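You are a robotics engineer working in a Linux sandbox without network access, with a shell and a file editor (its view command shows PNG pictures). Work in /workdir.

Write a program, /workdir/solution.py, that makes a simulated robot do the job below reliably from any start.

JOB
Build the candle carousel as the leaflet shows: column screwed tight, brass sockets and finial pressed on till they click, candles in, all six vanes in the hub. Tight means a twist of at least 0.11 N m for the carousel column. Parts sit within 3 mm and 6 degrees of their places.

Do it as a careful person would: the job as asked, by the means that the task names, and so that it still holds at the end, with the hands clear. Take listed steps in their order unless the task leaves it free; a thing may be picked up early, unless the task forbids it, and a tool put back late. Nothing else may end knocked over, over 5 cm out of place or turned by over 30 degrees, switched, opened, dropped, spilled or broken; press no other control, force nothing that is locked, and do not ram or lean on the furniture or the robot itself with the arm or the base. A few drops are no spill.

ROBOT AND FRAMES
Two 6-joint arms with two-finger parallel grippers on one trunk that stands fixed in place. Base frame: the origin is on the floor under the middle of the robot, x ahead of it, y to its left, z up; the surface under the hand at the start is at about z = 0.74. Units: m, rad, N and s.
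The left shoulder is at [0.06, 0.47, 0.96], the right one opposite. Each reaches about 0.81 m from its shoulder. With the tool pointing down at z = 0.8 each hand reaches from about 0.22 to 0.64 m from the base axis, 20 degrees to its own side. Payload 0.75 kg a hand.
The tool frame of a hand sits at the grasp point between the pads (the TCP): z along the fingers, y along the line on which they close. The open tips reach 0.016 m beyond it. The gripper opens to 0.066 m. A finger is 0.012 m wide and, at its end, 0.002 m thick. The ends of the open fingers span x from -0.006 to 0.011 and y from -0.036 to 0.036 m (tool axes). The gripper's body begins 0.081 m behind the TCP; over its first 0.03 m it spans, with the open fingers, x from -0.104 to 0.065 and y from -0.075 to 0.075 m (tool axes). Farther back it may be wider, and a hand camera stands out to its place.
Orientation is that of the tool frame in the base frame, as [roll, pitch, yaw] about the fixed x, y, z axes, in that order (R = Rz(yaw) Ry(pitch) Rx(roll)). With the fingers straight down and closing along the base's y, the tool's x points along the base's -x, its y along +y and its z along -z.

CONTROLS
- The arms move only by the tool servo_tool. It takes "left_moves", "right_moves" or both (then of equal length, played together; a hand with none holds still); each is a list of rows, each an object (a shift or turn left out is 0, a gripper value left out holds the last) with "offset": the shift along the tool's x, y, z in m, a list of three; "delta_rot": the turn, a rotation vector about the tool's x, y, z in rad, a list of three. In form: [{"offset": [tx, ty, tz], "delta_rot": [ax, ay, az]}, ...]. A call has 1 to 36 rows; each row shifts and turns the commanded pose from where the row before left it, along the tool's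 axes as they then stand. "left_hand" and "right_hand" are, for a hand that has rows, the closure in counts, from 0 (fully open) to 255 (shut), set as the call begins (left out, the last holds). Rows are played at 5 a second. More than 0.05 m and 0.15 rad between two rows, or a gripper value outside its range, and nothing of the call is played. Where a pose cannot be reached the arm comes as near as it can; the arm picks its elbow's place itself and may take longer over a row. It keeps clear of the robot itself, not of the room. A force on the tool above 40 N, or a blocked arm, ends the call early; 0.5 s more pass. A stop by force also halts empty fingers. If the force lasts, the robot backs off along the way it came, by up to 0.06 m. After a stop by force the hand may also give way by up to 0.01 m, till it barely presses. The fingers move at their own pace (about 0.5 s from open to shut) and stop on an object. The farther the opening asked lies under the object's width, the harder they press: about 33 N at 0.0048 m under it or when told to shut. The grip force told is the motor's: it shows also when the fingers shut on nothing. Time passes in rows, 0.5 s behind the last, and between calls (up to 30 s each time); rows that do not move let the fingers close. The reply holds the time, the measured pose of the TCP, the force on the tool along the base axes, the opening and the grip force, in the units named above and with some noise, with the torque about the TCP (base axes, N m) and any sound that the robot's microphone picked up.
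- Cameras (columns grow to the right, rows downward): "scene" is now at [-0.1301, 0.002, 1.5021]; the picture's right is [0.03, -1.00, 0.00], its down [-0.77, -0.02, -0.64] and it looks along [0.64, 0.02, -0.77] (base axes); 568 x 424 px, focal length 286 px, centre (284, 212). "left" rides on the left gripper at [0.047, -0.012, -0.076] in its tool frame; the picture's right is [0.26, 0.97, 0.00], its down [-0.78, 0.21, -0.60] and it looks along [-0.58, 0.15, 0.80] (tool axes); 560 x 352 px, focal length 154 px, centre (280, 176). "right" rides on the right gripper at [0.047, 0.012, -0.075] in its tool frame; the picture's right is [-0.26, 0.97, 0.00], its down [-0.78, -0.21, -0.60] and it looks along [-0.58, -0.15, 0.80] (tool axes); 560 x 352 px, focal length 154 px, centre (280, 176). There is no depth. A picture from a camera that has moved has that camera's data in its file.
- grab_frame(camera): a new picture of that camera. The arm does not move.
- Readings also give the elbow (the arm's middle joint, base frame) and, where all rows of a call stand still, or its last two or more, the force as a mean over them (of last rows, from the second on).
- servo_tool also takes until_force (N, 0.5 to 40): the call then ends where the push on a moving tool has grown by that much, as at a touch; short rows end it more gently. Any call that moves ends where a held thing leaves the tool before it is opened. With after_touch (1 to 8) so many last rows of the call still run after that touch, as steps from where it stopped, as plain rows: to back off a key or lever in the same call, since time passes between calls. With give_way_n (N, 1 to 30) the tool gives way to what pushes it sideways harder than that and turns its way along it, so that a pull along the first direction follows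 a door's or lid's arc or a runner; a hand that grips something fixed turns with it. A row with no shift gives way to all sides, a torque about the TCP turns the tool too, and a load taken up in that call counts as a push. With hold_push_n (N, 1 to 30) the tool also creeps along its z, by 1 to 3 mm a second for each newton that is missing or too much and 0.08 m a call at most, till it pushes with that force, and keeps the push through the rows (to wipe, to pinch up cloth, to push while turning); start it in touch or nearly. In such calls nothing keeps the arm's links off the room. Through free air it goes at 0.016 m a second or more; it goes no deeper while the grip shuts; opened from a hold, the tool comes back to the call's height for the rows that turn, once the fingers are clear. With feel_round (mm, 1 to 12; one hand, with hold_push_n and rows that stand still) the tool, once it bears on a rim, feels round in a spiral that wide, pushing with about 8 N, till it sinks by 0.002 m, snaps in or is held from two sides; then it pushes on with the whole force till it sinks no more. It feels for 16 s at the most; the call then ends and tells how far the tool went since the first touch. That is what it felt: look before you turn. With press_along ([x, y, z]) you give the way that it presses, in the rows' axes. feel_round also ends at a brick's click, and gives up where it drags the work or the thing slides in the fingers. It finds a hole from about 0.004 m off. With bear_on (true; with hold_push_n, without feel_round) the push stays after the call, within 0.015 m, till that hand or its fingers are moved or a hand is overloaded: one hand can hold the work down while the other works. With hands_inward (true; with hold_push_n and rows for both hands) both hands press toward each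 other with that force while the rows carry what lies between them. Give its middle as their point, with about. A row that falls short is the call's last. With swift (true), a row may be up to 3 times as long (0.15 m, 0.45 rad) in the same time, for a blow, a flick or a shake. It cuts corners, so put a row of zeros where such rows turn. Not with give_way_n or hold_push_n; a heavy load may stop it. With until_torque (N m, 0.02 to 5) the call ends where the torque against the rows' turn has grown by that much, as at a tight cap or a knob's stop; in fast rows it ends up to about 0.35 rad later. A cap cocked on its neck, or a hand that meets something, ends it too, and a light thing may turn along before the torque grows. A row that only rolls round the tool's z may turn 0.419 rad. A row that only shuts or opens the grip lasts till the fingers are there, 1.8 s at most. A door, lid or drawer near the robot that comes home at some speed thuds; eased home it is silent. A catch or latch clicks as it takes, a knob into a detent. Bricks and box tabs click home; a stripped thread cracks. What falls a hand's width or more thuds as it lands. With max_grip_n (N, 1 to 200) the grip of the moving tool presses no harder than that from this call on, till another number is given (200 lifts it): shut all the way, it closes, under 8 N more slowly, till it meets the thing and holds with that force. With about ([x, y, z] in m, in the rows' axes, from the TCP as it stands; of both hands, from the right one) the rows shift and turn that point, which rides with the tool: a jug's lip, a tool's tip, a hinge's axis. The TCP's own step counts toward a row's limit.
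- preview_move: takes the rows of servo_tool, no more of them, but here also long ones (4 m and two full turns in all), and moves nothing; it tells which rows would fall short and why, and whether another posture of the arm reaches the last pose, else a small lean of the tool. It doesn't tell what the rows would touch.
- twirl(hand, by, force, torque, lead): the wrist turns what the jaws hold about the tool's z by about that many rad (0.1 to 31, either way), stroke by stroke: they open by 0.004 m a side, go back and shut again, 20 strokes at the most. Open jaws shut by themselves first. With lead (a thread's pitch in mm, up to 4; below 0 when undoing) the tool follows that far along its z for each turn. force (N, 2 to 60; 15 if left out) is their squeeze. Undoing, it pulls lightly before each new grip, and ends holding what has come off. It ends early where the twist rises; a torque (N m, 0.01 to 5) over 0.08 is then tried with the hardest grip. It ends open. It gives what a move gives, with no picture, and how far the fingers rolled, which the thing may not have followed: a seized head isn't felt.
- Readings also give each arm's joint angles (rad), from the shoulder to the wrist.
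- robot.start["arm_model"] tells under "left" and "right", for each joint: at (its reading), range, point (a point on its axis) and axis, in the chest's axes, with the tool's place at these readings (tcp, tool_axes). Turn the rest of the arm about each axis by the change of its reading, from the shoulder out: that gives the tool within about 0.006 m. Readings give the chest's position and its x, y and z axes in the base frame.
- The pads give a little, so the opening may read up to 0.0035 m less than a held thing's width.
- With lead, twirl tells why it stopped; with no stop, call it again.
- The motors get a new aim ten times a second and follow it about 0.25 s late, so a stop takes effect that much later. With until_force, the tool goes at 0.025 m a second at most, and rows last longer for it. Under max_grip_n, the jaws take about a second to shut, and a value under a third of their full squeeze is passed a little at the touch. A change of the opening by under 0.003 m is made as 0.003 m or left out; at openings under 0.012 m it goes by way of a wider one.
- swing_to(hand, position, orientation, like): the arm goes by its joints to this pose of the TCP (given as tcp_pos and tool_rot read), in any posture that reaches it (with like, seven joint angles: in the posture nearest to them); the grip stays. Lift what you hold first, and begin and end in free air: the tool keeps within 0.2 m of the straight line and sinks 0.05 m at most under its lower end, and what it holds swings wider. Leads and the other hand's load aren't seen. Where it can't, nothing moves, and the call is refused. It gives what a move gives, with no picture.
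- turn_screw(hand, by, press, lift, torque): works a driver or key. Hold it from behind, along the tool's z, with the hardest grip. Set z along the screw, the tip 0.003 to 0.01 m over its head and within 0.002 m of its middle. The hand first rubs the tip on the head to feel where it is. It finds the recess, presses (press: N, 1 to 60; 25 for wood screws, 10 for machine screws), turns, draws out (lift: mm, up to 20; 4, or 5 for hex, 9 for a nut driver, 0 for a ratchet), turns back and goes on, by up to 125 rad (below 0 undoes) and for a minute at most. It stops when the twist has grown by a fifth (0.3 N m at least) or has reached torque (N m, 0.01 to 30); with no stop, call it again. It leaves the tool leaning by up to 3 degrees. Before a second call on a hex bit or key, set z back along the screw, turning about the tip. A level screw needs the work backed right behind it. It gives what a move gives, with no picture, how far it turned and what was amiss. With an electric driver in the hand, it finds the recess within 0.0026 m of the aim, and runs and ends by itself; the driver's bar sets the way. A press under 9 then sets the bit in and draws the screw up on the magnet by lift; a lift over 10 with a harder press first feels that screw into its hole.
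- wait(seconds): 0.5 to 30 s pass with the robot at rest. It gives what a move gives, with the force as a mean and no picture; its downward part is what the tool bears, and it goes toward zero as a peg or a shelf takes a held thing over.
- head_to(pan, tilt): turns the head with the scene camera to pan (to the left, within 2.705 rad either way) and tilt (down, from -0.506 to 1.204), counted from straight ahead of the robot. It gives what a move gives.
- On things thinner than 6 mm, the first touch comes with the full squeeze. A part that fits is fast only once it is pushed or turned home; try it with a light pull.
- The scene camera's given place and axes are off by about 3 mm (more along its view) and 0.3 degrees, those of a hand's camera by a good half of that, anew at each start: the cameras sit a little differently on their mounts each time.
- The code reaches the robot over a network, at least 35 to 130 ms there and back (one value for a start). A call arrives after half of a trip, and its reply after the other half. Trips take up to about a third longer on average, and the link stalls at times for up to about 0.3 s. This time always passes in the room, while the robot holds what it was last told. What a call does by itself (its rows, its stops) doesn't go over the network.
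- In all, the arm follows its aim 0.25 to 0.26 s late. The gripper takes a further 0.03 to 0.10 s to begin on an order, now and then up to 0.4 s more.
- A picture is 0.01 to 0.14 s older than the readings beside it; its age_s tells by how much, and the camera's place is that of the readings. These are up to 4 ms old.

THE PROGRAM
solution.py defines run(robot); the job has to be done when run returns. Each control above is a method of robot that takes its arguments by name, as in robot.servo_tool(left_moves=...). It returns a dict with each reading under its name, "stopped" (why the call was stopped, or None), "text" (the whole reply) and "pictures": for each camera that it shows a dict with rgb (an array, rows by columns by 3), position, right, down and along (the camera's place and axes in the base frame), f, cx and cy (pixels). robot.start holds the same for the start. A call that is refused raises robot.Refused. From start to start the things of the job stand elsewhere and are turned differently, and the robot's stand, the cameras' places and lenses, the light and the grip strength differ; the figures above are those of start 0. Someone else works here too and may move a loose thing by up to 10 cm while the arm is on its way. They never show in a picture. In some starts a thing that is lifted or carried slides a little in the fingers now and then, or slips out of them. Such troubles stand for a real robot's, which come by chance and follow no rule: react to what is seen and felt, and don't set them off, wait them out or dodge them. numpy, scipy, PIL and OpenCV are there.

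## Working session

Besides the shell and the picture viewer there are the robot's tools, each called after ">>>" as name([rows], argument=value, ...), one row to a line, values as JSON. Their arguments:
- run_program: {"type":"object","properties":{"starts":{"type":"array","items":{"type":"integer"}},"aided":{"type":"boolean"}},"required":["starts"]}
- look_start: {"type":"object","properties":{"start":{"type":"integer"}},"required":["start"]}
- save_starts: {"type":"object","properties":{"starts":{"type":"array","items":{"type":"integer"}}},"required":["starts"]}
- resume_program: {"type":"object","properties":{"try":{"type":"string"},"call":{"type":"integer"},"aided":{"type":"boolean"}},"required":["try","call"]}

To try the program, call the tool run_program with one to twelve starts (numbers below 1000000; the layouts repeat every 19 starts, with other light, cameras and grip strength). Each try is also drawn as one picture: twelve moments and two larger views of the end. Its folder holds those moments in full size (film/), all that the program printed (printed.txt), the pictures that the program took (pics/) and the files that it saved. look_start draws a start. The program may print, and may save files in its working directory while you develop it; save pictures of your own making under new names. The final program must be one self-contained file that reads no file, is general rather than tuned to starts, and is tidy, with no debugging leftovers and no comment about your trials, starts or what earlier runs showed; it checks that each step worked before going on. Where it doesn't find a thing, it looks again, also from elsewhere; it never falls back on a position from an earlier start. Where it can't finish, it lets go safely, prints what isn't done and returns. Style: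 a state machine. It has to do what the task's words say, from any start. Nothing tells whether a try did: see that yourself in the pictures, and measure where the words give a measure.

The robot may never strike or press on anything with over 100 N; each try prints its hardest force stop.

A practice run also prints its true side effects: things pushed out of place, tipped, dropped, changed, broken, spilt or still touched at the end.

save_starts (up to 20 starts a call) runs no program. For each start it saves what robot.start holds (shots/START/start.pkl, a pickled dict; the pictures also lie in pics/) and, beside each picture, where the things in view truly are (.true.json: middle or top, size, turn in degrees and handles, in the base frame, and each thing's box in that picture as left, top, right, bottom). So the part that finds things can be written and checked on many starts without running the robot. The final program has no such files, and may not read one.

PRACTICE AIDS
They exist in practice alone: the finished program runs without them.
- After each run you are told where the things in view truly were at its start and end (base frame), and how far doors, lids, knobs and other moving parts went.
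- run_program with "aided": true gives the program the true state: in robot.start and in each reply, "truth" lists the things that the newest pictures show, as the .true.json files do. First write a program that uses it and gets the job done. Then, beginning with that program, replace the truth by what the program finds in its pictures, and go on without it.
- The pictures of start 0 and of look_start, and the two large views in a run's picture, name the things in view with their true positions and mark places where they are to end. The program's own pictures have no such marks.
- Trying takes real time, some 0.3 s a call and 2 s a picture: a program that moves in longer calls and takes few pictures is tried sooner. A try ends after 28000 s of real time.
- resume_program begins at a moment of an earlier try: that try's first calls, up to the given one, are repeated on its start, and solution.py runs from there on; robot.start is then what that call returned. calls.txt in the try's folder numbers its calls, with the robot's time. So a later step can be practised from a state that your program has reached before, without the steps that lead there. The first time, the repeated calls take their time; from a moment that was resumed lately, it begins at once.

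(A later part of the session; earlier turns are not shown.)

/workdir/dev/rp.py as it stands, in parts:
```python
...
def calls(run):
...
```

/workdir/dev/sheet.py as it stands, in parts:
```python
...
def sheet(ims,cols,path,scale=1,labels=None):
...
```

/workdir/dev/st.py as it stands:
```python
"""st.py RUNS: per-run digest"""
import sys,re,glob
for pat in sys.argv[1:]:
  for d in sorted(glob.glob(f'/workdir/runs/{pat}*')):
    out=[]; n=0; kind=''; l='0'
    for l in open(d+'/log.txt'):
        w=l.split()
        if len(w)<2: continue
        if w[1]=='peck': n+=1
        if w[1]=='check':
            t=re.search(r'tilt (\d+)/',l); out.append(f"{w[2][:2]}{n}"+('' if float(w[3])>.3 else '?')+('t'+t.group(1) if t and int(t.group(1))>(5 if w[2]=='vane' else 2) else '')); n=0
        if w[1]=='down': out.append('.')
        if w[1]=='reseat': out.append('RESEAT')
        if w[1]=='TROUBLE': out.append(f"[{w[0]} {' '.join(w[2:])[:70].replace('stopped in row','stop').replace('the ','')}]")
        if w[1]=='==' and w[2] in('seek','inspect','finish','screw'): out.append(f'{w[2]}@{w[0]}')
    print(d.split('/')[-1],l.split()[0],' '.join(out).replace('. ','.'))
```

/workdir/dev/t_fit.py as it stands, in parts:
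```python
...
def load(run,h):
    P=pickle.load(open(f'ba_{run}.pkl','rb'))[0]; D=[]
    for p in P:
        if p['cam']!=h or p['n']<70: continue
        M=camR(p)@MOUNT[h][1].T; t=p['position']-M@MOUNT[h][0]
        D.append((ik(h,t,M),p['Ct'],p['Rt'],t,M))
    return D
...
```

>>> run_program(starts=[19,21,22,24,27,29,32,34,35], aided=true)

```text
start 19: the program ran to its end; ended at 2915 s after 1879 calls; force stops 0; side effects: none; picture: runs/038_start19/film.png
truly, at the start (base frame, m): carousel foot middle [0.553, 0.13, 0.766], turned -90.0 degrees; chime candle middle [0.393, -0.2, 0.79], turned -90.0 degrees; chime candle middle [0.463, -0.2, 0.79], turned -90.0 degrees; chime candle middle [0.533, -0.2, 0.79], turned -90.0 degrees; chime candle middle [0.603, -0.2, 0.79], turned -90.0 degrees; fan hub middle [0.371, 0.096, 0.761], turned -13.0 degrees; fan vane middle [0.365, 0.188, 0.753], turned 10.0 degrees; fan vane middle [0.413, 0.375, 0.764], turned 0.0 degrees; fan vane middle [0.413, 0.3, 0.764], turned 0.0 degrees; fan vane middle [0.568, 0.45, 0.764], turned 0.0 degrees; fan vane middle [0.568, 0.375, 0.764], turned 0.0 degrees; fan vane middle [0.568, 0.3, 0.764], turned 0.0 degrees; carousel column middle [0.429, -0.077, 0.765], turned -164.0 degrees; candle socket middle [0.359, -0.102, 0.763], turned -11.0 degrees; candle socket middle [0.314, -0.26, 0.753], turned -86.0 degrees; candle socket middle [0.564, -0.067, 0.763], turned 2.0 degrees
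truly, at the end (base frame, m): carousel foot middle [0.418, 0.145, 0.766], turned 176.0 degrees; chime candle middle [0.372, 0.104, 0.819], turned -136.0 degrees; chime candle middle [0.465, 0.186, 0.819], turned 13.0 degrees; chime candle middle [0.377, 0.192, 0.819], turned 33.0 degrees; fan hub middle [0.419, 0.145, 0.919], turned -19.0 degrees; fan vane middle [0.431, 0.08, 0.928], turned -79.0 degrees; fan vane middle [0.369, 0.101, 0.928], turned -139.0 degrees; fan vane middle [0.468, 0.189, 0.928], turned 41.0 degrees; fan vane middle [0.356, 0.166, 0.928], turned 161.0 degrees; fan vane middle [0.406, 0.21, 0.928], turned 101.0 degrees; fan vane middle [0.481, 0.123, 0.928], turned -19.0 degrees; carousel column middle [0.418, 0.145, 0.86], turned -24.0 degrees; candle socket middle [0.378, 0.192, 0.782], turned -178.0 degrees; candle socket middle [0.465, 0.186, 0.782], turned 40.0 degrees; candle socket middle [0.372, 0.104, 0.782], turned 63.0 degrees; brass finial middle [0.418, 0.145, 0.955], turned 125.0 degrees
mount: a pose is out of reach
The carousel is built.
calls 1879 4475s cpu 267s

start 21: the program ran to its end; ended at 2556 s after 1665 calls; force stops 0; side effects: none; picture: runs/038_start21/film.png
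truly, at the start (base frame, m): carousel foot middle [0.503, 0.044, 0.766], turned -90.0 degrees; chime candle middle [0.342, -0.285, 0.79], turned -90.0 degrees; chime candle middle [0.412, -0.285, 0.79], turned -90.0 degrees; chime candle middle [0.482, -0.285, 0.79], turned -90.0 degrees; chime candle middle [0.552, -0.286, 0.79], turned -90.0 degrees; fan hub middle [0.327, -0.056, 0.761], turned -5.0 degrees; fan vane middle [0.441, 0.498, 0.746], turned -10.0 degrees; fan vane middle [0.364, 0.29, 0.764], turned 0.0 degrees; fan vane middle [0.303, 0.138, 0.753], turned -37.0 degrees; fan vane middle [0.337, 0.418, 0.753], turned -154.0 degrees; fan vane middle [0.519, 0.289, 0.764], turned 0.0 degrees; fan vane middle [0.519, 0.214, 0.764], turned 0.0 degrees; carousel column middle [0.592, -0.082, 0.764], turned 150.0 degrees; candle socket middle [0.656, -0.231, 0.753], turned -114.0 degrees; candle socket middle [0.293, -0.129, 0.763], turned 177.0 degrees; candle socket middle [0.328, -0.184, 0.763], turned -109.0 degrees
truly, at the end (base frame, m): carousel foot middle [0.414, -0.125, 0.766], turned -83.0 degrees; chime candle middle [0.365, -0.087, 0.819], turned 39.0 degrees; chime candle middle [0.452, -0.076, 0.819], turned -85.0 degrees; chime candle middle [0.463, -0.163, 0.819], turned 83.0 degrees; chime candle middle [0.376, -0.174, 0.819], turned -158.0 degrees; fan hub middle [0.414, -0.125, 0.919], turned 2.0 degrees; fan vane middle [0.441, 0.498, 0.746], turned -10.0 degrees; fan vane middle [0.378, -0.069, 0.927], turned 122.0 degrees; fan vane middle [0.444, -0.066, 0.926], turned 62.0 degrees; fan vane middle [0.337, 0.418, 0.753], turned -154.0 degrees; fan vane middle [0.344, 0.08, 0.757], turned 78.0 degrees; fan vane middle [0.48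, -0.122, 0.927], turned 2.0 degrees; carousel column middle [0.414, -0.125, 0.86], turned 106.0 degrees; candle socket middle [0.376, -0.174, 0.782], turned 27.0 degrees; candle socket middle [0.452, -0.076, 0.781], turned 118.0 degrees; candle socket middle [0.463, -0.163, 0.781], turned -1.0 degrees
Not done: vane, vane, vane, finial
calls 1665 4371s cpu 398s

start 22: the program crashed; ended at 94 s after 64 calls; force stops 0; side effects: none; picture: runs/038_start22/film.png
truly, at the start (base frame, m): carousel foot middle [0.548, 0.018, 0.766], turned -89.0 degrees; chime candle middle [0.392, -0.315, 0.79], turned -89.0 degrees; chime candle middle [0.462, -0.314, 0.79], turned -89.0 degrees; chime candle middle [0.532, -0.313, 0.79], turned -89.0 degrees; chime candle middle [0.602, -0.312, 0.79], turned -89.0 degrees; fan hub middle [0.41, -0.368, 0.761], turned 177.0 degrees; fan vane middle [0.334, 0.435, 0.748], turned -126.0 degrees; fan vane middle [0.405, 0.261, 0.764], turned 1.0 degrees; fan vane middle [0.406, 0.186, 0.764], turned 1.0 degrees; fan vane middle [0.546, 0.379, 0.753], turned -64.0 degrees; fan vane middle [0.559, 0.263, 0.764], turned 1.0 degrees; fan vane middle [0.561, 0.188, 0.764], turned 1.0 degrees; carousel column middle [0.592, -0.177, 0.764], turned 3.0 degrees; candle socket middle [0.394, -0.19, 0.763], turned -93.0 degrees; candle socket middle [0.323, -0.214, 0.755], turned -133.0 degrees; candle socket middle [0.543, -0.352, 0.763], turned -78.0 degrees
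truly, at the end (base frame, m): carousel foot middle [0.548, 0.018, 0.766], turned -89.0 degrees; chime candle middle [0.392, -0.315, 0.79], turned -89.0 degrees; chime candle middle [0.462, -0.314, 0.79], turned -89.0 degrees; fan hub middle [0.41, -0.368, 0.761], turned 177.0 degrees; fan vane middle [0.334, 0.435, 0.748], turned -126.0 degrees; fan vane middle [0.405, 0.261, 0.764], turned 1.0 degrees; fan vane middle [0.406, 0.186, 0.764], turned 1.0 degrees; fan vane middle [0.546, 0.379, 0.753], turned -64.0 degrees; fan vane middle [0.559, 0.263, 0.764], turned 1.0 degrees; fan vane middle [0.561, 0.188, 0.764], turned 1.0 degrees; carousel column middle [0.592, -0.177, 0.764], turned 3.0 degrees; candle socket middle [0.394, -0.19, 0.763], turned -93.0 degrees; candle socket middle [0.323, -0.214, 0.755], turned -133.0 degrees; candle socket middle [0.543, -0.352, 0.763], turned -78.0 degrees; brass finial middle [0.35, -0.372, 0.759], turned 142.0 degrees; candle carousel work board middle [0.493, 0.017, 0.753], turned -89.0 degrees
Traceback (most recent call last):
  File "solution.py", line 7, in run
    def run(robot): start(robot,None,stop)
                    ~~~~~^^^^^^^^^^^^^^^^^
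  File "/workdir/dev/hooks.py", line 76, in start
    else: Builder(robot).run()
          ~~~~~~~~~~~~~~~~~~^^
  File "/workdir/dev/lib.py", line 1991, in run
    state = state()
  File "/workdir/dev/lib.py", line 2012, in survey
    self.bench.survey()
    ~~~~~~~~~~~~~~~~~^^
  File "/workdir/dev/lib.py", line 1808, in survey
    self.search(views, np.zeros(2), 1.0)
    ~~~~~~~~~~~^^^^^^^^^^^^^^^^^^^^^^^^^
  File "/workdir/dev/lib.py", line 1827, in search
    fits = search.find(kinds, seeds)
  File "/workdir/dev/lib.py", line 1478, in find
    for cells in itertools.islice(self.leads(SHAPES[kinds[0]]), len(wanted) + 8 if wanted else 0):
                 ~~~~~~~~~~~~~~~~^^^^^^^^^^^^^^^^^^^^^^^^^^^^^^^^^^^^^^^^^^^^^^^^^^^^^^^^^^^^^^^^
  File "/workdir/dev/lib.py", line 1461, in leads
    yield cells[self.rng.choice(near, 1500, p=mass[near] / mass[near].sum())]
                ~~~~~~~~~~~~~~~^^^^^^^^^^^^^^^^^^^^^^^^^^^^^^^^^^^^^^^^^^^^^
  File "numpy/random/_generator.pyx", line 869, in numpy.random._generator.Generator.choice
ValueError: a cannot be empty unless no samples are taken

start 24: the program ran to its end; ended at 3297 s after 2075 calls; force stops 1, the hardest at 42 N; side effects: none; picture: runs/038_start24/film.png
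truly, at the start (base frame, m): carousel foot middle [0.553, 0.03, 0.766], turned -90.0 degrees; chime candle middle [0.393, -0.3, 0.79], turned -90.0 degrees; chime candle middle [0.463, -0.3, 0.79], turned -90.0 degrees; chime candle middle [0.533, -0.3, 0.79], turned -90.0 degrees; chime candle middle [0.603, -0.3, 0.79], turned -90.0 degrees; fan hub middle [0.517, -0.219, 0.761], turned 114.0 degrees; fan vane middle [0.413, 0.35, 0.764], turned 0.0 degrees; fan vane middle [0.413, 0.275, 0.764], turned 0.0 degrees; fan vane middle [0.358, 0.176, 0.756], turned 15.0 degrees; fan vane middle [0.565, 0.427, 0.75], turned -177.0 degrees; fan vane middle [0.412, 0.46, 0.746], turned 141.0 degrees; fan vane middle [0.568, 0.2, 0.764], turned 0.0 degrees; carousel column middle [0.34, -0.17, 0.762], turned 84.0 degrees; candle socket middle [0.307, 0.059, 0.753], turned -150.0 degrees; candle socket middle [0.657, -0.377, 0.753], turned 171.0 degrees; candle socket middle [0.559, -0.132, 0.763], turned -15.0 degrees
truly, at the end (base frame, m): carousel foot middle [0.637, -0.155, 0.771], turned -160.0 degrees; chime candle middle [0.596, -0.13, 0.835], turned -19.0 degrees; chime candle middle [0.677, -0.1, 0.818], turned -163.0 degrees; chime candle middle [0.626, -0.212, 0.828], turned 160.0 degrees; fan hub middle [0.668, -0.156, 0.922], turned 79.0 degrees; fan vane middle [0.719, -0.2, 0.921], turned -43.0 degrees; fan vane middle [0.622, -0.112, 0.941], turned 138.0 degrees; fan vane middle [0.684, -0.091, 0.927], turned 79.0 degrees; fan vane middle [0.609, -0.177, 0.944], turned -162.0 degrees; fan vane middle [0.508, 0.059, 0.762], turned 111.0 degrees; fan vane middle [0.732, -0.135, 0.917], turned 19.0 degrees; carousel column middle [0.656, -0.156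, 0.863], turned -38.0 degrees; candle socket middle [0.615, -0.211, 0.791], turned -169.0 degrees; candle socket middle [0.585, -0.129, 0.798], turned -78.0 degrees; brass finial middle [0.348, -0.035, 0.759], turned 156.0 degrees
set_down: stopped in row 12 (right hand): the force on the tool passed its limit at 42 N (the readings are from after the stop); the commanded pose is now the measured one
set_down: stopped in row 9 (right hand): the arm was blocked (hand on something outside); the commanded pose is now the measured one
Not done: hub, vane, vane, vane, vane, vane, vane, finial
calls 2075 5360s cpu 499s

start 27: the program ran to its end; ended at 2758 s after 1892 calls; force stops 0; side effects: none; picture: runs/038_start27/film.png
truly, at the start (base frame, m): carousel foot middle [0.559, 0.143, 0.766], turned -90.0 degrees; chime candle middle [0.396, -0.186, 0.79], turned -90.0 degrees; chime candle middle [0.466, -0.186, 0.79], turned -90.0 degrees; chime candle middle [0.536, -0.187, 0.79], turned -90.0 degrees; chime candle middle [0.606, -0.187, 0.79], turned -90.0 degrees; fan hub middle [0.401, -0.003, 0.761], turned -65.0 degrees; fan vane middle [0.349, 0.491, 0.751], turned 43.0 degrees; fan vane middle [0.42, 0.389, 0.764], turned 0.0 degrees; fan vane middle [0.31, 0.251, 0.746], turned -97.0 degrees; fan vane middle [0.576, 0.463, 0.764], turned 0.0 degrees; fan vane middle [0.575, 0.388, 0.764], turned 0.0 degrees; fan vane middle [0.575, 0.313, 0.764], turned 0.0 degrees; carousel column middle [0.549, -0.348, 0.754], turned -81.0 degrees; candle socket middle [0.512, -0.017, 0.763], turned -48.0 degrees; candle socket middle [0.605, -0.148, 0.763], turned 99.0 degrees; candle socket middle [0.4, -0.297, 0.753], turned 122.0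 degrees
truly, at the end (base frame, m): carousel foot middle [0.429, 0.156, 0.766], turned 84.0 degrees; chime candle middle [0.468, 0.108, 0.819], turned 15.0 degrees; chime candle middle [0.477, 0.195, 0.819], turned 88.0 degrees; chime candle middle [0.381, 0.116, 0.819], turned -110.0 degrees; chime candle middle [0.389, 0.204, 0.819], turned -14.0 degrees; fan hub middle [0.429, 0.156, 0.919], turned 58.0 degrees; fan vane middle [0.397, 0.214, 0.928], turned 118.0 degrees; fan vane middle [0.394, 0.099, 0.928], turned -122.0 degrees; fan vane middle [0.46, 0.097, 0.928], turned -62.0 degrees; fan vane middle [0.362, 0.157, 0.928], turned 178.0 degrees; fan vane middle [0.464, 0.212, 0.928], turned 58.0 degrees; fan vane middle [0.495, 0.154, 0.928], turned -2.0 degrees; carousel column middle [0.429, 0.156, 0.86], turned 95.0 degrees; candle socket middle [0.468, 0.108, 0.781], turned -43.0 degrees; candle socket middle [0.477, 0.195, 0.782], turned -151.0 degrees; candle socket middle [0.389, 0.204, 0.781], turned 125.0 degrees
The carousel is built.
calls 1892 4603s cpu 269s

start 29: the program ran to its end; ended at 2955 s after 1874 calls; force stops 0; side effects: none; picture: runs/038_start29/film.png
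truly, at the start (base frame, m): carousel foot middle [0.493, 0.08, 0.766], turned -88.0 degrees; chime candle middle [0.344, -0.256, 0.79], turned -88.0 degrees; chime candle middle [0.414, -0.253, 0.79], turned -88.0 degrees; chime candle middle [0.484, -0.251, 0.79], turned -88.0 degrees; chime candle middle [0.554, -0.249, 0.79], turned -88.0 degrees; fan hub middle [0.34, 0.135, 0.761], turned -12.0 degrees; fan vane middle [0.342, 0.395, 0.764], turned 2.0 degrees; fan vane middle [0.345, 0.32, 0.764], turned 2.0 degrees; fan vane middle [0.347, 0.245, 0.764], turned 2.0 degrees; fan vane middle [0.582, 0.393, 0.751], turned 152.0 degrees; fan vane middle [0.5, 0.325, 0.764], turned 2.0 degrees; fan vane middle [0.502, 0.25, 0.764], turned 2.0 degrees; carousel column middle [0.4, -0.329, 0.755], turned 166.0 degrees; candle socket middle [0.321, -0.293, 0.763], turned 81.0 degrees; candle socket middle [0.561, -0.338, 0.753], turned 4.0 degrees; candle socket middle [0.332, 0.039, 0.763], turned 14.0 degrees
truly, at the end (base frame, m): carousel foot middle [0.399, -0.173, 0.766], turned 160.0 degrees; chime candle middle [0.456, -0.147, 0.819], turned -94.0 degrees; chime candle middle [0.373, -0.117, 0.819], turned -54.0 degrees; chime candle middle [0.426, -0.23, 0.819], turned 94.0 degrees; chime candle middle [0.343, -0.2, 0.819], turned -52.0 degrees; fan hub middle [0.399, -0.173, 0.919], turned 119.0 degrees; fan vane middle [0.334, -0.029, 0.757], turned 74.0 degrees; fan vane middle [0.367, -0.116, 0.929], turned 119.0 degrees; fan vane middle [0.333, -0.173, 0.927], turned 179.0 degrees; fan vane middle [0.635, 0.433, 0.752], turned 122.0 degrees; fan vane middle [0.432, -0.231, 0.929], turned -61.0 degrees; fan vane middle [0.365, -0.23, 0.927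], turned -121.0 degrees; carousel column middle [0.399, -0.173, 0.86], turned -58.0 degrees; candle socket middle [0.343, -0.199, 0.782], turned 98.0 degrees; candle socket middle [0.456, -0.147, 0.781], turned -95.0 degrees; candle socket middle [0.373, -0.117, 0.781], turned 36.0 degrees
set_down: stopped in row 11 (left hand): the held thing left the tool; the commanded pose is now the measured one
Not done: hub, vane, vane, vane, vane, vane, vane, finial
calls 1874 4704s cpu 451s

start 32: the program ran to its end; ended at 1866 s after 1049 calls; force stops 1, the hardest at 40 N; side effects: cc cup3 is still touched; picture: runs/038_start32/film.png
truly, at the start (base frame, m): carousel foot middle [0.558, 0.138, 0.766], turned -90.0 degrees; chime candle middle [0.396, -0.191, 0.79], turned -90.0 degrees; chime candle middle [0.466, -0.191, 0.79], turned -90.0 degrees; chime candle middle [0.536, -0.192, 0.79], turned -90.0 degrees; chime candle middle [0.606, -0.192, 0.79], turned -90.0 degrees; fan hub middle [0.375, -0.275, 0.755], turned 28.0 degrees; fan vane middle [0.368, 0.556, 0.751], turned 0.0 degrees; fan vane middle [0.419, 0.384, 0.764], turned 0.0 degrees; fan vane middle [0.419, 0.309, 0.764], turned 0.0 degrees; fan vane middle [0.575, 0.458, 0.764], turned 0.0 degrees; fan vane middle [0.62, 0.507, 0.753], turned 174.0 degrees; fan vane middle [0.574, 0.308, 0.764], turned 0.0 degrees; carousel column middle [0.359, 0.046, 0.764], turned -178.0 degrees; candle socket middle [0.377, 0.196, 0.763], turned -16.0 degrees; candle socket middle [0.534, -0.292, 0.753], turned 105.0 degrees; candle socket middle [0.651, -0.24, 0.763], turned 70.0 degrees
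truly, at the end (base frame, m): carousel foot middle [0.458, 0.12, 0.77], turned -150.0 degrees; chime candle middle [0.396, -0.191, 0.79], turned -90.0 degrees; chime candle middle [0.466, -0.192, 0.79], turned -90.0 degrees; chime candle middle [0.536, -0.192, 0.79], turned -90.0 degrees; chime candle middle [0.606, -0.193, 0.79], turned -90.0 degrees; fan hub middle [0.375, -0.276, 0.755], turned 28.0 degrees; fan vane middle [0.368, 0.556, 0.751], turned 0.0 degrees; fan vane middle [0.42, 0.384, 0.764], turned 0.0 degrees; fan vane middle [0.419, 0.309, 0.764], turned 0.0 degrees; fan vane middle [0.574, 0.308, 0.764], turned 0.0 degrees; carousel column middle [0.454, 0.123, 0.864], turned -90.0 degrees; candle socket middle [0.461, 0.181, 0.784], turned 65.0 degrees; candle socket middle [0.534, -0.292, 0.753], turned 105.0 degrees; candle socket middle [0.652, -0.24, 0.763], turned 70.0 degrees; candle socket middle [0.516, 0.105, 0.791], turned 145.0 degrees; candle carousel work board middle [0.503, 0.138, 0.753], turned -90.0 degrees
set_down: stopped in row 6 (left hand): the held thing left the tool; the commanded pose is now the measured one
mount: stopped in row 5 (left hand): the force on the tool passed its limit at 40 N (the readings are from after the stop); the commanded pose is now the measured one
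stopped at 1049
calls 1049 3116s cpu 337s

start 34: the program ran to its end; ended at 2874 s after 1828 calls; force stops 0; side effects: none; picture: runs/038_start34/film.png
truly, at the start (base frame, m): carousel foot middle [0.503, 0.18, 0.766], turned -90.0 degrees; chime candle middle [0.343, -0.15, 0.79], turned -90.0 degrees; chime candle middle [0.413, -0.15, 0.79], turned -90.0 degrees; chime candle middle [0.483, -0.15, 0.79], turned -90.0 degrees; chime candle middle [0.553, -0.15, 0.79], turned -90.0 degrees; fan hub middle [0.296, -0.171, 0.761], turned 1.0 degrees; fan vane middle [0.394, 0.637, 0.746], turned -77.0 degrees; fan vane middle [0.363, 0.425, 0.764], turned 0.0 degrees; fan vane middle [0.313, 0.268, 0.753], turned -23.0 degrees; fan vane middle [0.518, 0.5, 0.764], turned 0.0 degrees; fan vane middle [0.518, 0.425, 0.764], turned 0.0 degrees; fan vane middle [0.518, 0.35, 0.764], turned 0.0 degrees; carousel column middle [0.376, -0.228, 0.753], turned -93.0 degrees; candle socket middle [0.602, 0.018, 0.763], turned 125.0 degrees; candle socket middle [0.507, 0.026, 0.763], turned -51.0 degrees; candle socket middle [0.445, -0.011, 0.763], turned 20.0 degrees
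truly, at the end (base frame, m): carousel foot middle [0.427, 0.201, 0.766], turned -169.0 degrees; chime candle middle [0.462, 0.252, 0.819], turned -100.0 degrees; chime candle middle [0.479, 0.167, 0.819], turned 170.0 degrees; chime candle middle [0.393, 0.149, 0.819], turned -157.0 degrees; chime candle middle [0.376, 0.235, 0.819], turned 156.0 degrees; fan hub middle [0.427, 0.201, 0.919], turned -35.0 degrees; fan vane middle [0.433, 0.267, 0.928], turned 85.0 degrees; fan vane middle [0.421, 0.135, 0.928], turned -95.0 degrees; fan vane middle [0.481, 0.163, 0.928], turned -35.0 degrees; fan vane middle [0.367, 0.173, 0.928], turned -155.0 degrees; fan vane middle [0.487, 0.229, 0.928], turned 25.0 degrees; fan vane middle [0.373, 0.239, 0.928], turned 145.0 degrees; carousel column middle [0.427, 0.201, 0.86], turned -171.0 degrees; candle socket middle [0.462, 0.252, 0.781], turned -102.0 degrees; candle socket middle [0.479, 0.166, 0.782], turned -37.0 degrees; candle socket middle [0.393, 0.149, 0.781], turned -49.0 degrees
mount: stopped in row 5 (left hand): the held thing left the tool; the commanded pose is now the measured one
approach: there is no clear way
choose: no way to take a socket
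choose: no way to take a candle
choose: no way to take a socket
The carousel is built.
calls 1828 4660s cpu 513s

start 35: the program did not end by itself; ended at 112 s after 65 calls; force stops 0; side effects: none; picture: runs/038_start35/film.png
truly, at the start (base frame, m): carousel foot middle [0.498, 0.042, 0.766], turned -89.0 degrees; chime candle middle [0.342, -0.291, 0.79], turned -89.0 degrees; chime candle middle [0.412, -0.29, 0.79], turned -89.0 degrees; chime candle middle [0.482, -0.289, 0.79], turned -89.0 degrees; chime candle middle [0.552, -0.288, 0.79], turned -89.0 degrees; fan hub middle [0.587, -0.335, 0.761], turned -88.0 degrees; fan vane middle [0.33, 0.431, 0.751], turned -80.0 degrees; fan vane middle [0.355, 0.285, 0.764], turned 1.0 degrees; fan vane middle [0.356, 0.21, 0.764], turned 1.0 degrees; fan vane middle [0.532, 0.4, 0.753], turned -57.0 degrees; fan vane middle [0.51, 0.287, 0.764], turned 1.0 degrees; fan vane middle [0.511, 0.212, 0.764], turned 1.0 degrees; carousel column middle [0.581, -0.216, 0.764], turned -92.0 degrees; candle socket middle [0.363, -0.137, 0.763], turned -63.0 degrees; candle socket middle [0.599, -0.259, 0.763], turned -44.0 degrees; candle socket middle [0.346, 0.013, 0.763], turned 137.0 degrees
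truly, at the end (base frame, m): carousel foot middle [0.498, 0.042, 0.766], turned -89.0 degrees; chime candle middle [0.342, -0.291, 0.79], turned -89.0 degrees; chime candle middle [0.412, -0.29, 0.79], turned -89.0 degrees; chime candle middle [0.482, -0.289, 0.79], turned -89.0 degrees; chime candle middle [0.552, -0.288, 0.79], turned -89.0 degrees; fan hub middle [0.587, -0.335, 0.761], turned -88.0 degrees; fan vane middle [0.33, 0.431, 0.751], turned -80.0 degrees; fan vane middle [0.355, 0.285, 0.764], turned 1.0 degrees; fan vane middle [0.356, 0.21, 0.764], turned 1.0 degrees; fan vane middle [0.532, 0.4, 0.753], turned -57.0 degrees; fan vane middle [0.51, 0.287, 0.764], turned 1.0 degrees; fan vane middle [0.511, 0.212, 0.764], turned 1.0 degrees; carousel column middle [0.581, -0.216, 0.764], turned -92.0 degrees; candle socket middle [0.363, -0.137, 0.763], turned -63.0 degrees; candle socket middle [0.599, -0.259, 0.763], turned -44.0 degrees; candle socket middle [0.346, 0.013, 0.763], turned 137.0 degrees
```

```bash
cd /workdir/dev; mkdir -p bak/038; cp m*_*.py bak/038/; python3 st.py 038; dmesg 2>/dev/null | tail -3 | cut -c1-200; cat ../runs/038_start22/log.txt ../runs/038_start35/log.txt | cut -c1-200
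```

```text
038_start19 1878 ......co1 screw@279 .so1 .so1 .so1 .seek@676 .so2? ca10 .ca3 .ca3 [1268 a pose is out of reach] .inspect@1282 ca5 hu1 va1 va1 RESEAT va0 va1 va2 va4 va2 RESEAT va0 .fi1 RESEAT fi0 inspect@1865 finish@1878
038_start21 1661 ....co1 screw@202 so1 so1 so1? .so1 ca1 ca1 ca1 ca1 hu4 .va1 .va1 va1 ......
038_start22 64 
038_start24 2075 ...co1 screw@178 so1 so1 .so1? .so1? ca1 ca1 ca1 ca1 hu12 .va1 ..va18 va2 .va1 .va1 .[1738 stop 12 (right hand): force on tool passed its limit] [1744 stop 9 (right hand): arm was blocked (hand on something ] .inspect@1760 seek@1773 seek@1823 seek@1873 seek@1924 seek@1974 seek@2024 finish@2074
038_start27 1891 inspect@72 ..co2 screw@193 .so1 .so1? .so1 .so1? .ca16 ..ca16 ca2 .ca1 hu1 va1 va1 va1 va4 va2 va1 .fi4 RESEAT fi0 inspect@1879 finish@1891
038_start29 1873 ....co1 screw@210 so1 so1 so1 .so1? ca1 ca1 ca1 ca1 hu2 .va3 va3 ..va1 ..va4 [1280 stop 11 (left hand): held thing left tool; comma] inspect@1284 seek@1296 ...seek@1611 seek@1623 .seek@1722 seek@1772 seek@1822 finish@1873
038_start32 1049 seek@65 seek@115 seek@166 ....co1 screw@359 screw@379 [513 stop 6 (left hand): held thing left tool; comman] inspect@517 seek@529 seek@551 seek@574 .so4 so7? seek@927 seek@950 seek@973 [1049 stop 5 (left hand): force on tool passed its limit a]
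038_start34 1827 ..co2 screw@182 .so1 .so1 .so1 .so1? [622 stop 5 (left hand): held thing left tool; comman] inspect@626 seek@638 ca3 .ca19 ca1 .ca1 hu2 va1 va1 seek@1362 va1 va2 va1 va3? va0 .[1645 there is no clear way] inspect@1648 fi2 RESEAT fi0 inspect@1724 seek@1736 seek@1759 [1782 no way to take a socket] inspect@1785 [1797 no way to take a candle] inspect@1800 [1812 no way to take a socket] inspect@1815 finish@1827
038_start35 65 
0 == survey 2s
64 found [] of 1
64 found [] of 4
64 found [('vane', (1.25)), ('vane', (1.24)), ('vane', (1.21)), ('vane', (1.19)), ('vane', (1.08))] of 6
64 found [('column', (1.3))] of 1
0 == survey 2s
65 found [('hub', (1.43))] of 1
65 found [('candle', (1.42)), ('candle', (1.43)), ('candle', (1.29)), ('candle', (1.55))] of 4
65 found [('vane', (1.36)), ('vane', (1.51)), ('vane', (1.36)), ('vane', (1.46)), ('vane', (1.28)), ('vane', (1.56))] of 6
65 found [('column', (1.26))] of 1
65 found [('socket', (1.44)), ('socket', (1.27)), ('socket', (1.4)), ('socket', (1.52)), ('finial', (1.44))] of 5
65 == choose 328s
65 == choose_site 328s
65 site [-85. -180.  0.] [(0.678), (0.447)]
65 == choose 328s
65 == clear_site 328s
```

```bash
cd /workdir/dev; cat v.py | head -20; cat ../runs/038_start35/printed.txt | tail -5; ls ../runs/038_start22 ../runs/038_start22/pics | head -20; python3 - <<'E'
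from ds import *
f=open('/workdir/runs/038_start22/calls.pkl','rb'); ims=[]
while True:
    try: n,k,r=pickle.load(f)
    except Exception: break
    if n=='grab_frame': ims.append(cv2.imdecode(r['pictures'][k['camera']]['rgb'],cv2.IMREAD_COLOR))
print(len(ims))
sheet([cv2.resize(ims[i],(448,282)) for i in (0,3,9,17,21,26)],3,'/workdir/v/a.png')
E
```

```text
import sys,cv2,glob,numpy as np
run=sys.argv[1]; rows=[]
for a in sys.argv[2:]:
    for f in sorted(glob.glob(f'/workdir/runs/{run}/n/{int(a):04d}_*.jpg')):
        im=cv2.imread(f)
        for k in range(im.shape[1]//299):
            t=cv2.resize(im[:,k*(im.shape[1]//(im.shape[1]//299)):][:,:300],(300,300)); cv2.rectangle(t,(0,0),(130,20),(0,0,0),-1); cv2.putText(t,f.split('/')[-1][:-4],(2,15),0,.5,(0,255,255),1); rows.append(t)
rows+=[rows[0]*0]*(-len(rows)%4); cv2.imwrite('/workdir/v/a.png',np.vstack([np.hstack(rows[i:i+4]) for i in range(0,len(rows),4)]))
../runs/038_start22:
calls.pkl
calls.txt
film
film.png
log.txt
pics
printed.txt
solution.py

../runs/038_start22/pics:
000_left.json
000_left.png
000_right.json
000_right.png
000_scene.json
000_scene.png
006_scene.json
006_scene.png
009_left.json
29
```

View /workdir/v/a.png

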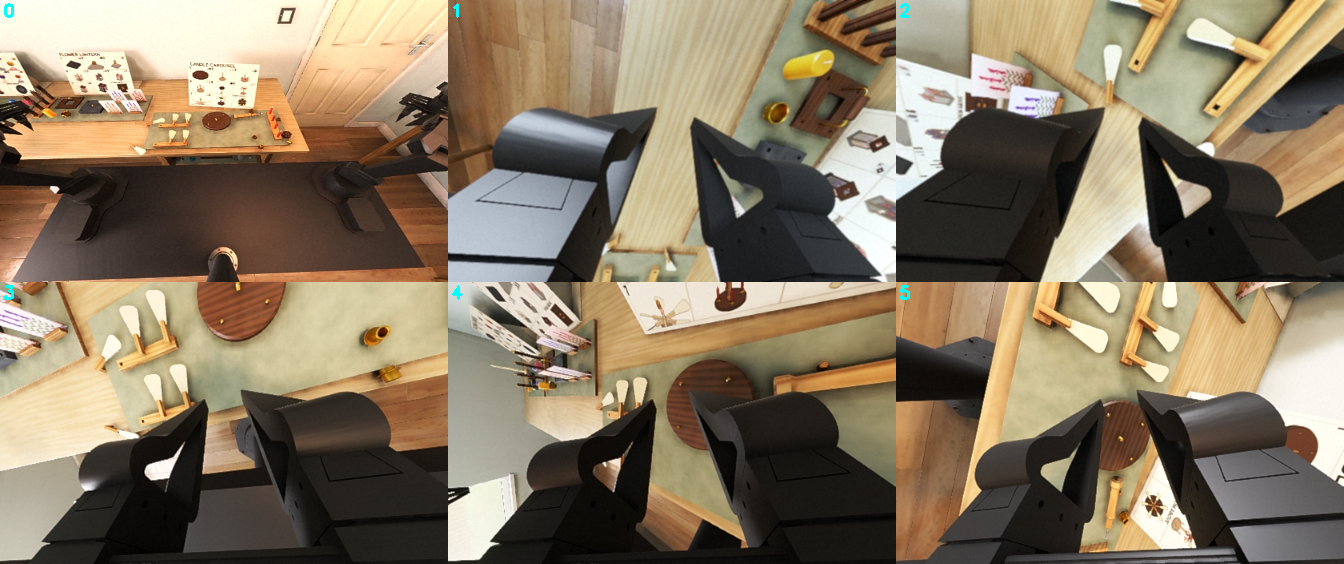

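>>> save_starts(starts=[100,101,102,103,104,105,106,107,108,109,110,111,112,113,114,115,116,117,118,119])

```text
shots/100: start.pkl, pics/000_scene.true.json, pics/000_right.true.json, pics/000_left.true.json
shots/101: start.pkl, pics/000_scene.true.json, pics/000_right.true.json, pics/000_left.true.json
shots/102: start.pkl, pics/000_scene.true.json, pics/000_right.true.json, pics/000_left.true.json
shots/103: start.pkl, pics/000_scene.true.json, pics/000_right.true.json, pics/000_left.true.json
shots/104: start.pkl, pics/000_scene.true.json, pics/000_right.true.json, pics/000_left.true.json
shots/105: start.pkl, pics/000_scene.true.json, pics/000_right.true.json, pics/000_left.true.json
shots/106: start.pkl, pics/000_scene.true.json, pics/000_right.true.json, pics/000_left.true.json
shots/107: start.pkl, pics/000_scene.true.json, pics/000_right.true.json, pics/000_left.true.json
shots/108: start.pkl, pics/000_scene.true.json, pics/000_right.true.json, pics/000_left.true.json
shots/109: start.pkl, pics/000_scene.true.json, pics/000_right.true.json, pics/000_left.true.json
shots/110: start.pkl, pics/000_scene.true.json, pics/000_right.true.json, pics/000_left.true.json
shots/111: start.pkl, pics/000_scene.true.json, pics/000_right.true.json, pics/000_left.true.json
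shots/112: start.pkl, pics/000_scene.true.json, pics/000_right.true.json, pics/000_left.true.json
shots/113: start.pkl, pics/000_scene.true.json, pics/000_right.true.json, pics/000_left.true.json
shots/114: start.pkl, pics/000_scene.true.json, pics/000_right.true.json, pics/000_left.true.json
shots/115: start.pkl, pics/000_scene.true.json, pics/000_right.true.json, pics/000_left.true.json
shots/116: start.pkl, pics/000_scene.true.json, pics/000_right.true.json, pics/000_left.true.json
shots/117: start.pkl, pics/000_scene.true.json, pics/000_right.true.json, pics/000_left.true.json
shots/118: start.pkl, pics/000_scene.true.json, pics/000_right.true.json, pics/000_left.true.json
shots/119: start.pkl, pics/000_scene.true.json, pics/000_right.true.json, pics/000_left.true.json
```

```bash
cd /workdir; ls shots | tr '\n' ' '; ls runs/*/pics/00[1-9]_scene.png | wc -l; cat runs/038_start22/pics/006_scene.json | head -c 600; ls shots/100 shots/100/pics; grep -o '"name": "[^"]*board[^}]*' shots/100/pics/000_scene.true.json shots/100/*.true.json 2>/dev/null | head -2 | cut -c1-300
```

```text
0 1 10 100 101 102 103 104 105 106 107 108 109 11 110 111 112 113 114 115 116 117 118 119 12 13 14 15 16 17 18 2 3 4 5 6 7 8 9 17
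{"position": [-0.1353, -0.0021, 1.4952], "right": [-0.029, -0.9996, 0.0], "down": [-0.8221, 0.0239, -0.5689], "along": [0.5687, -0.0165, -0.8224], "f": 212.3, "cx": 284.0, "cy": 212.0, "age_s": 0.035}shots/100:
pics
start.pkl

shots/100/pics:
000_left.json
000_left.png
000_left.true.json
000_right.json
000_right.png
000_right.true.json
000_scene.json
000_scene.png
000_scene.true.json
```

```bash
cd /workdir; ls; ls dev; wc -l dev/m*.py
```

```text
dev
mont.py
pics
runs
shots
solution.py
start0
up.py
v
__pycache__
ba.py
bak
base.py
build.sh
data
dry.sh
ds.py
dv.py
e1.py
e2.py
e3.py
e4.py
e5.py
e6.py
e7.py
ed.py
fc.py
final.py
go.sh
hooks.py
lg.sh
lib.py
m1_kin.py
m2_cal.py
m3_shape.py
m4_world.py
m5_parts.py
m6_arm.py
m7_way.py
m8_find.py
m9_plan.py
ma_bench.py
mb_job.py
mk.sh
mk6.py
mkcal.py
mon.sh
old
old.py
p1.py
p10.py
p2.py
p3.py
p4.py
p5.py
p6.py
p7.py
p8.py
p9.py
pk.py
plot.py
rec.py
rp.py
s1.py
sheet.py
sol.sh
st.py
t1.py
t2.py
t3.py
t4.py
t5.py
t6.py
t_K.py
t_a.py
t_audit.py
t_brush.py
t_cal.py
t_cal2.py
t_cal3.py
t_cal4.py
t_cal5.py
t_cal6.py
t_col.py
t_col2.py
t_col3.py
t_col4.py
t_col5.py
t_det0.py
t_det1.py
t_dim1.py
t_dim2.py
t_dim3.py
t_dim4.py
t_dim5.py
t_err.py
t_ev.py
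t_fing.py
t_fit.py
t_fric.py
t_grip.py
t_hard.py
t_held.py
t_hit.py
t_ik.py
t_lag.py
t_leaf.py
t_lev.py
t_map.py
t_mat.py
t_mount.py
t_ortho.py
t_plan.py
t_route.py
t_site.py
t_stat.py
t_steps.py
t_x.py
tr.py
v.py
x1.py
   210 dev/m1_kin.py
   179 dev/m2_cal.py
   275 dev/m3_shape.py
    44 dev/m4_world.py
   112 dev/m5_parts.py
   219 dev/m6_arm.py
   156 dev/m7_way.py
   319 dev/m8_find.py
   222 dev/m9_plan.py
   196 dev/ma_bench.py
   534 dev/mb_job.py
    12 dev/mk6.py
     9 dev/mkcal.py
  2487 total
```

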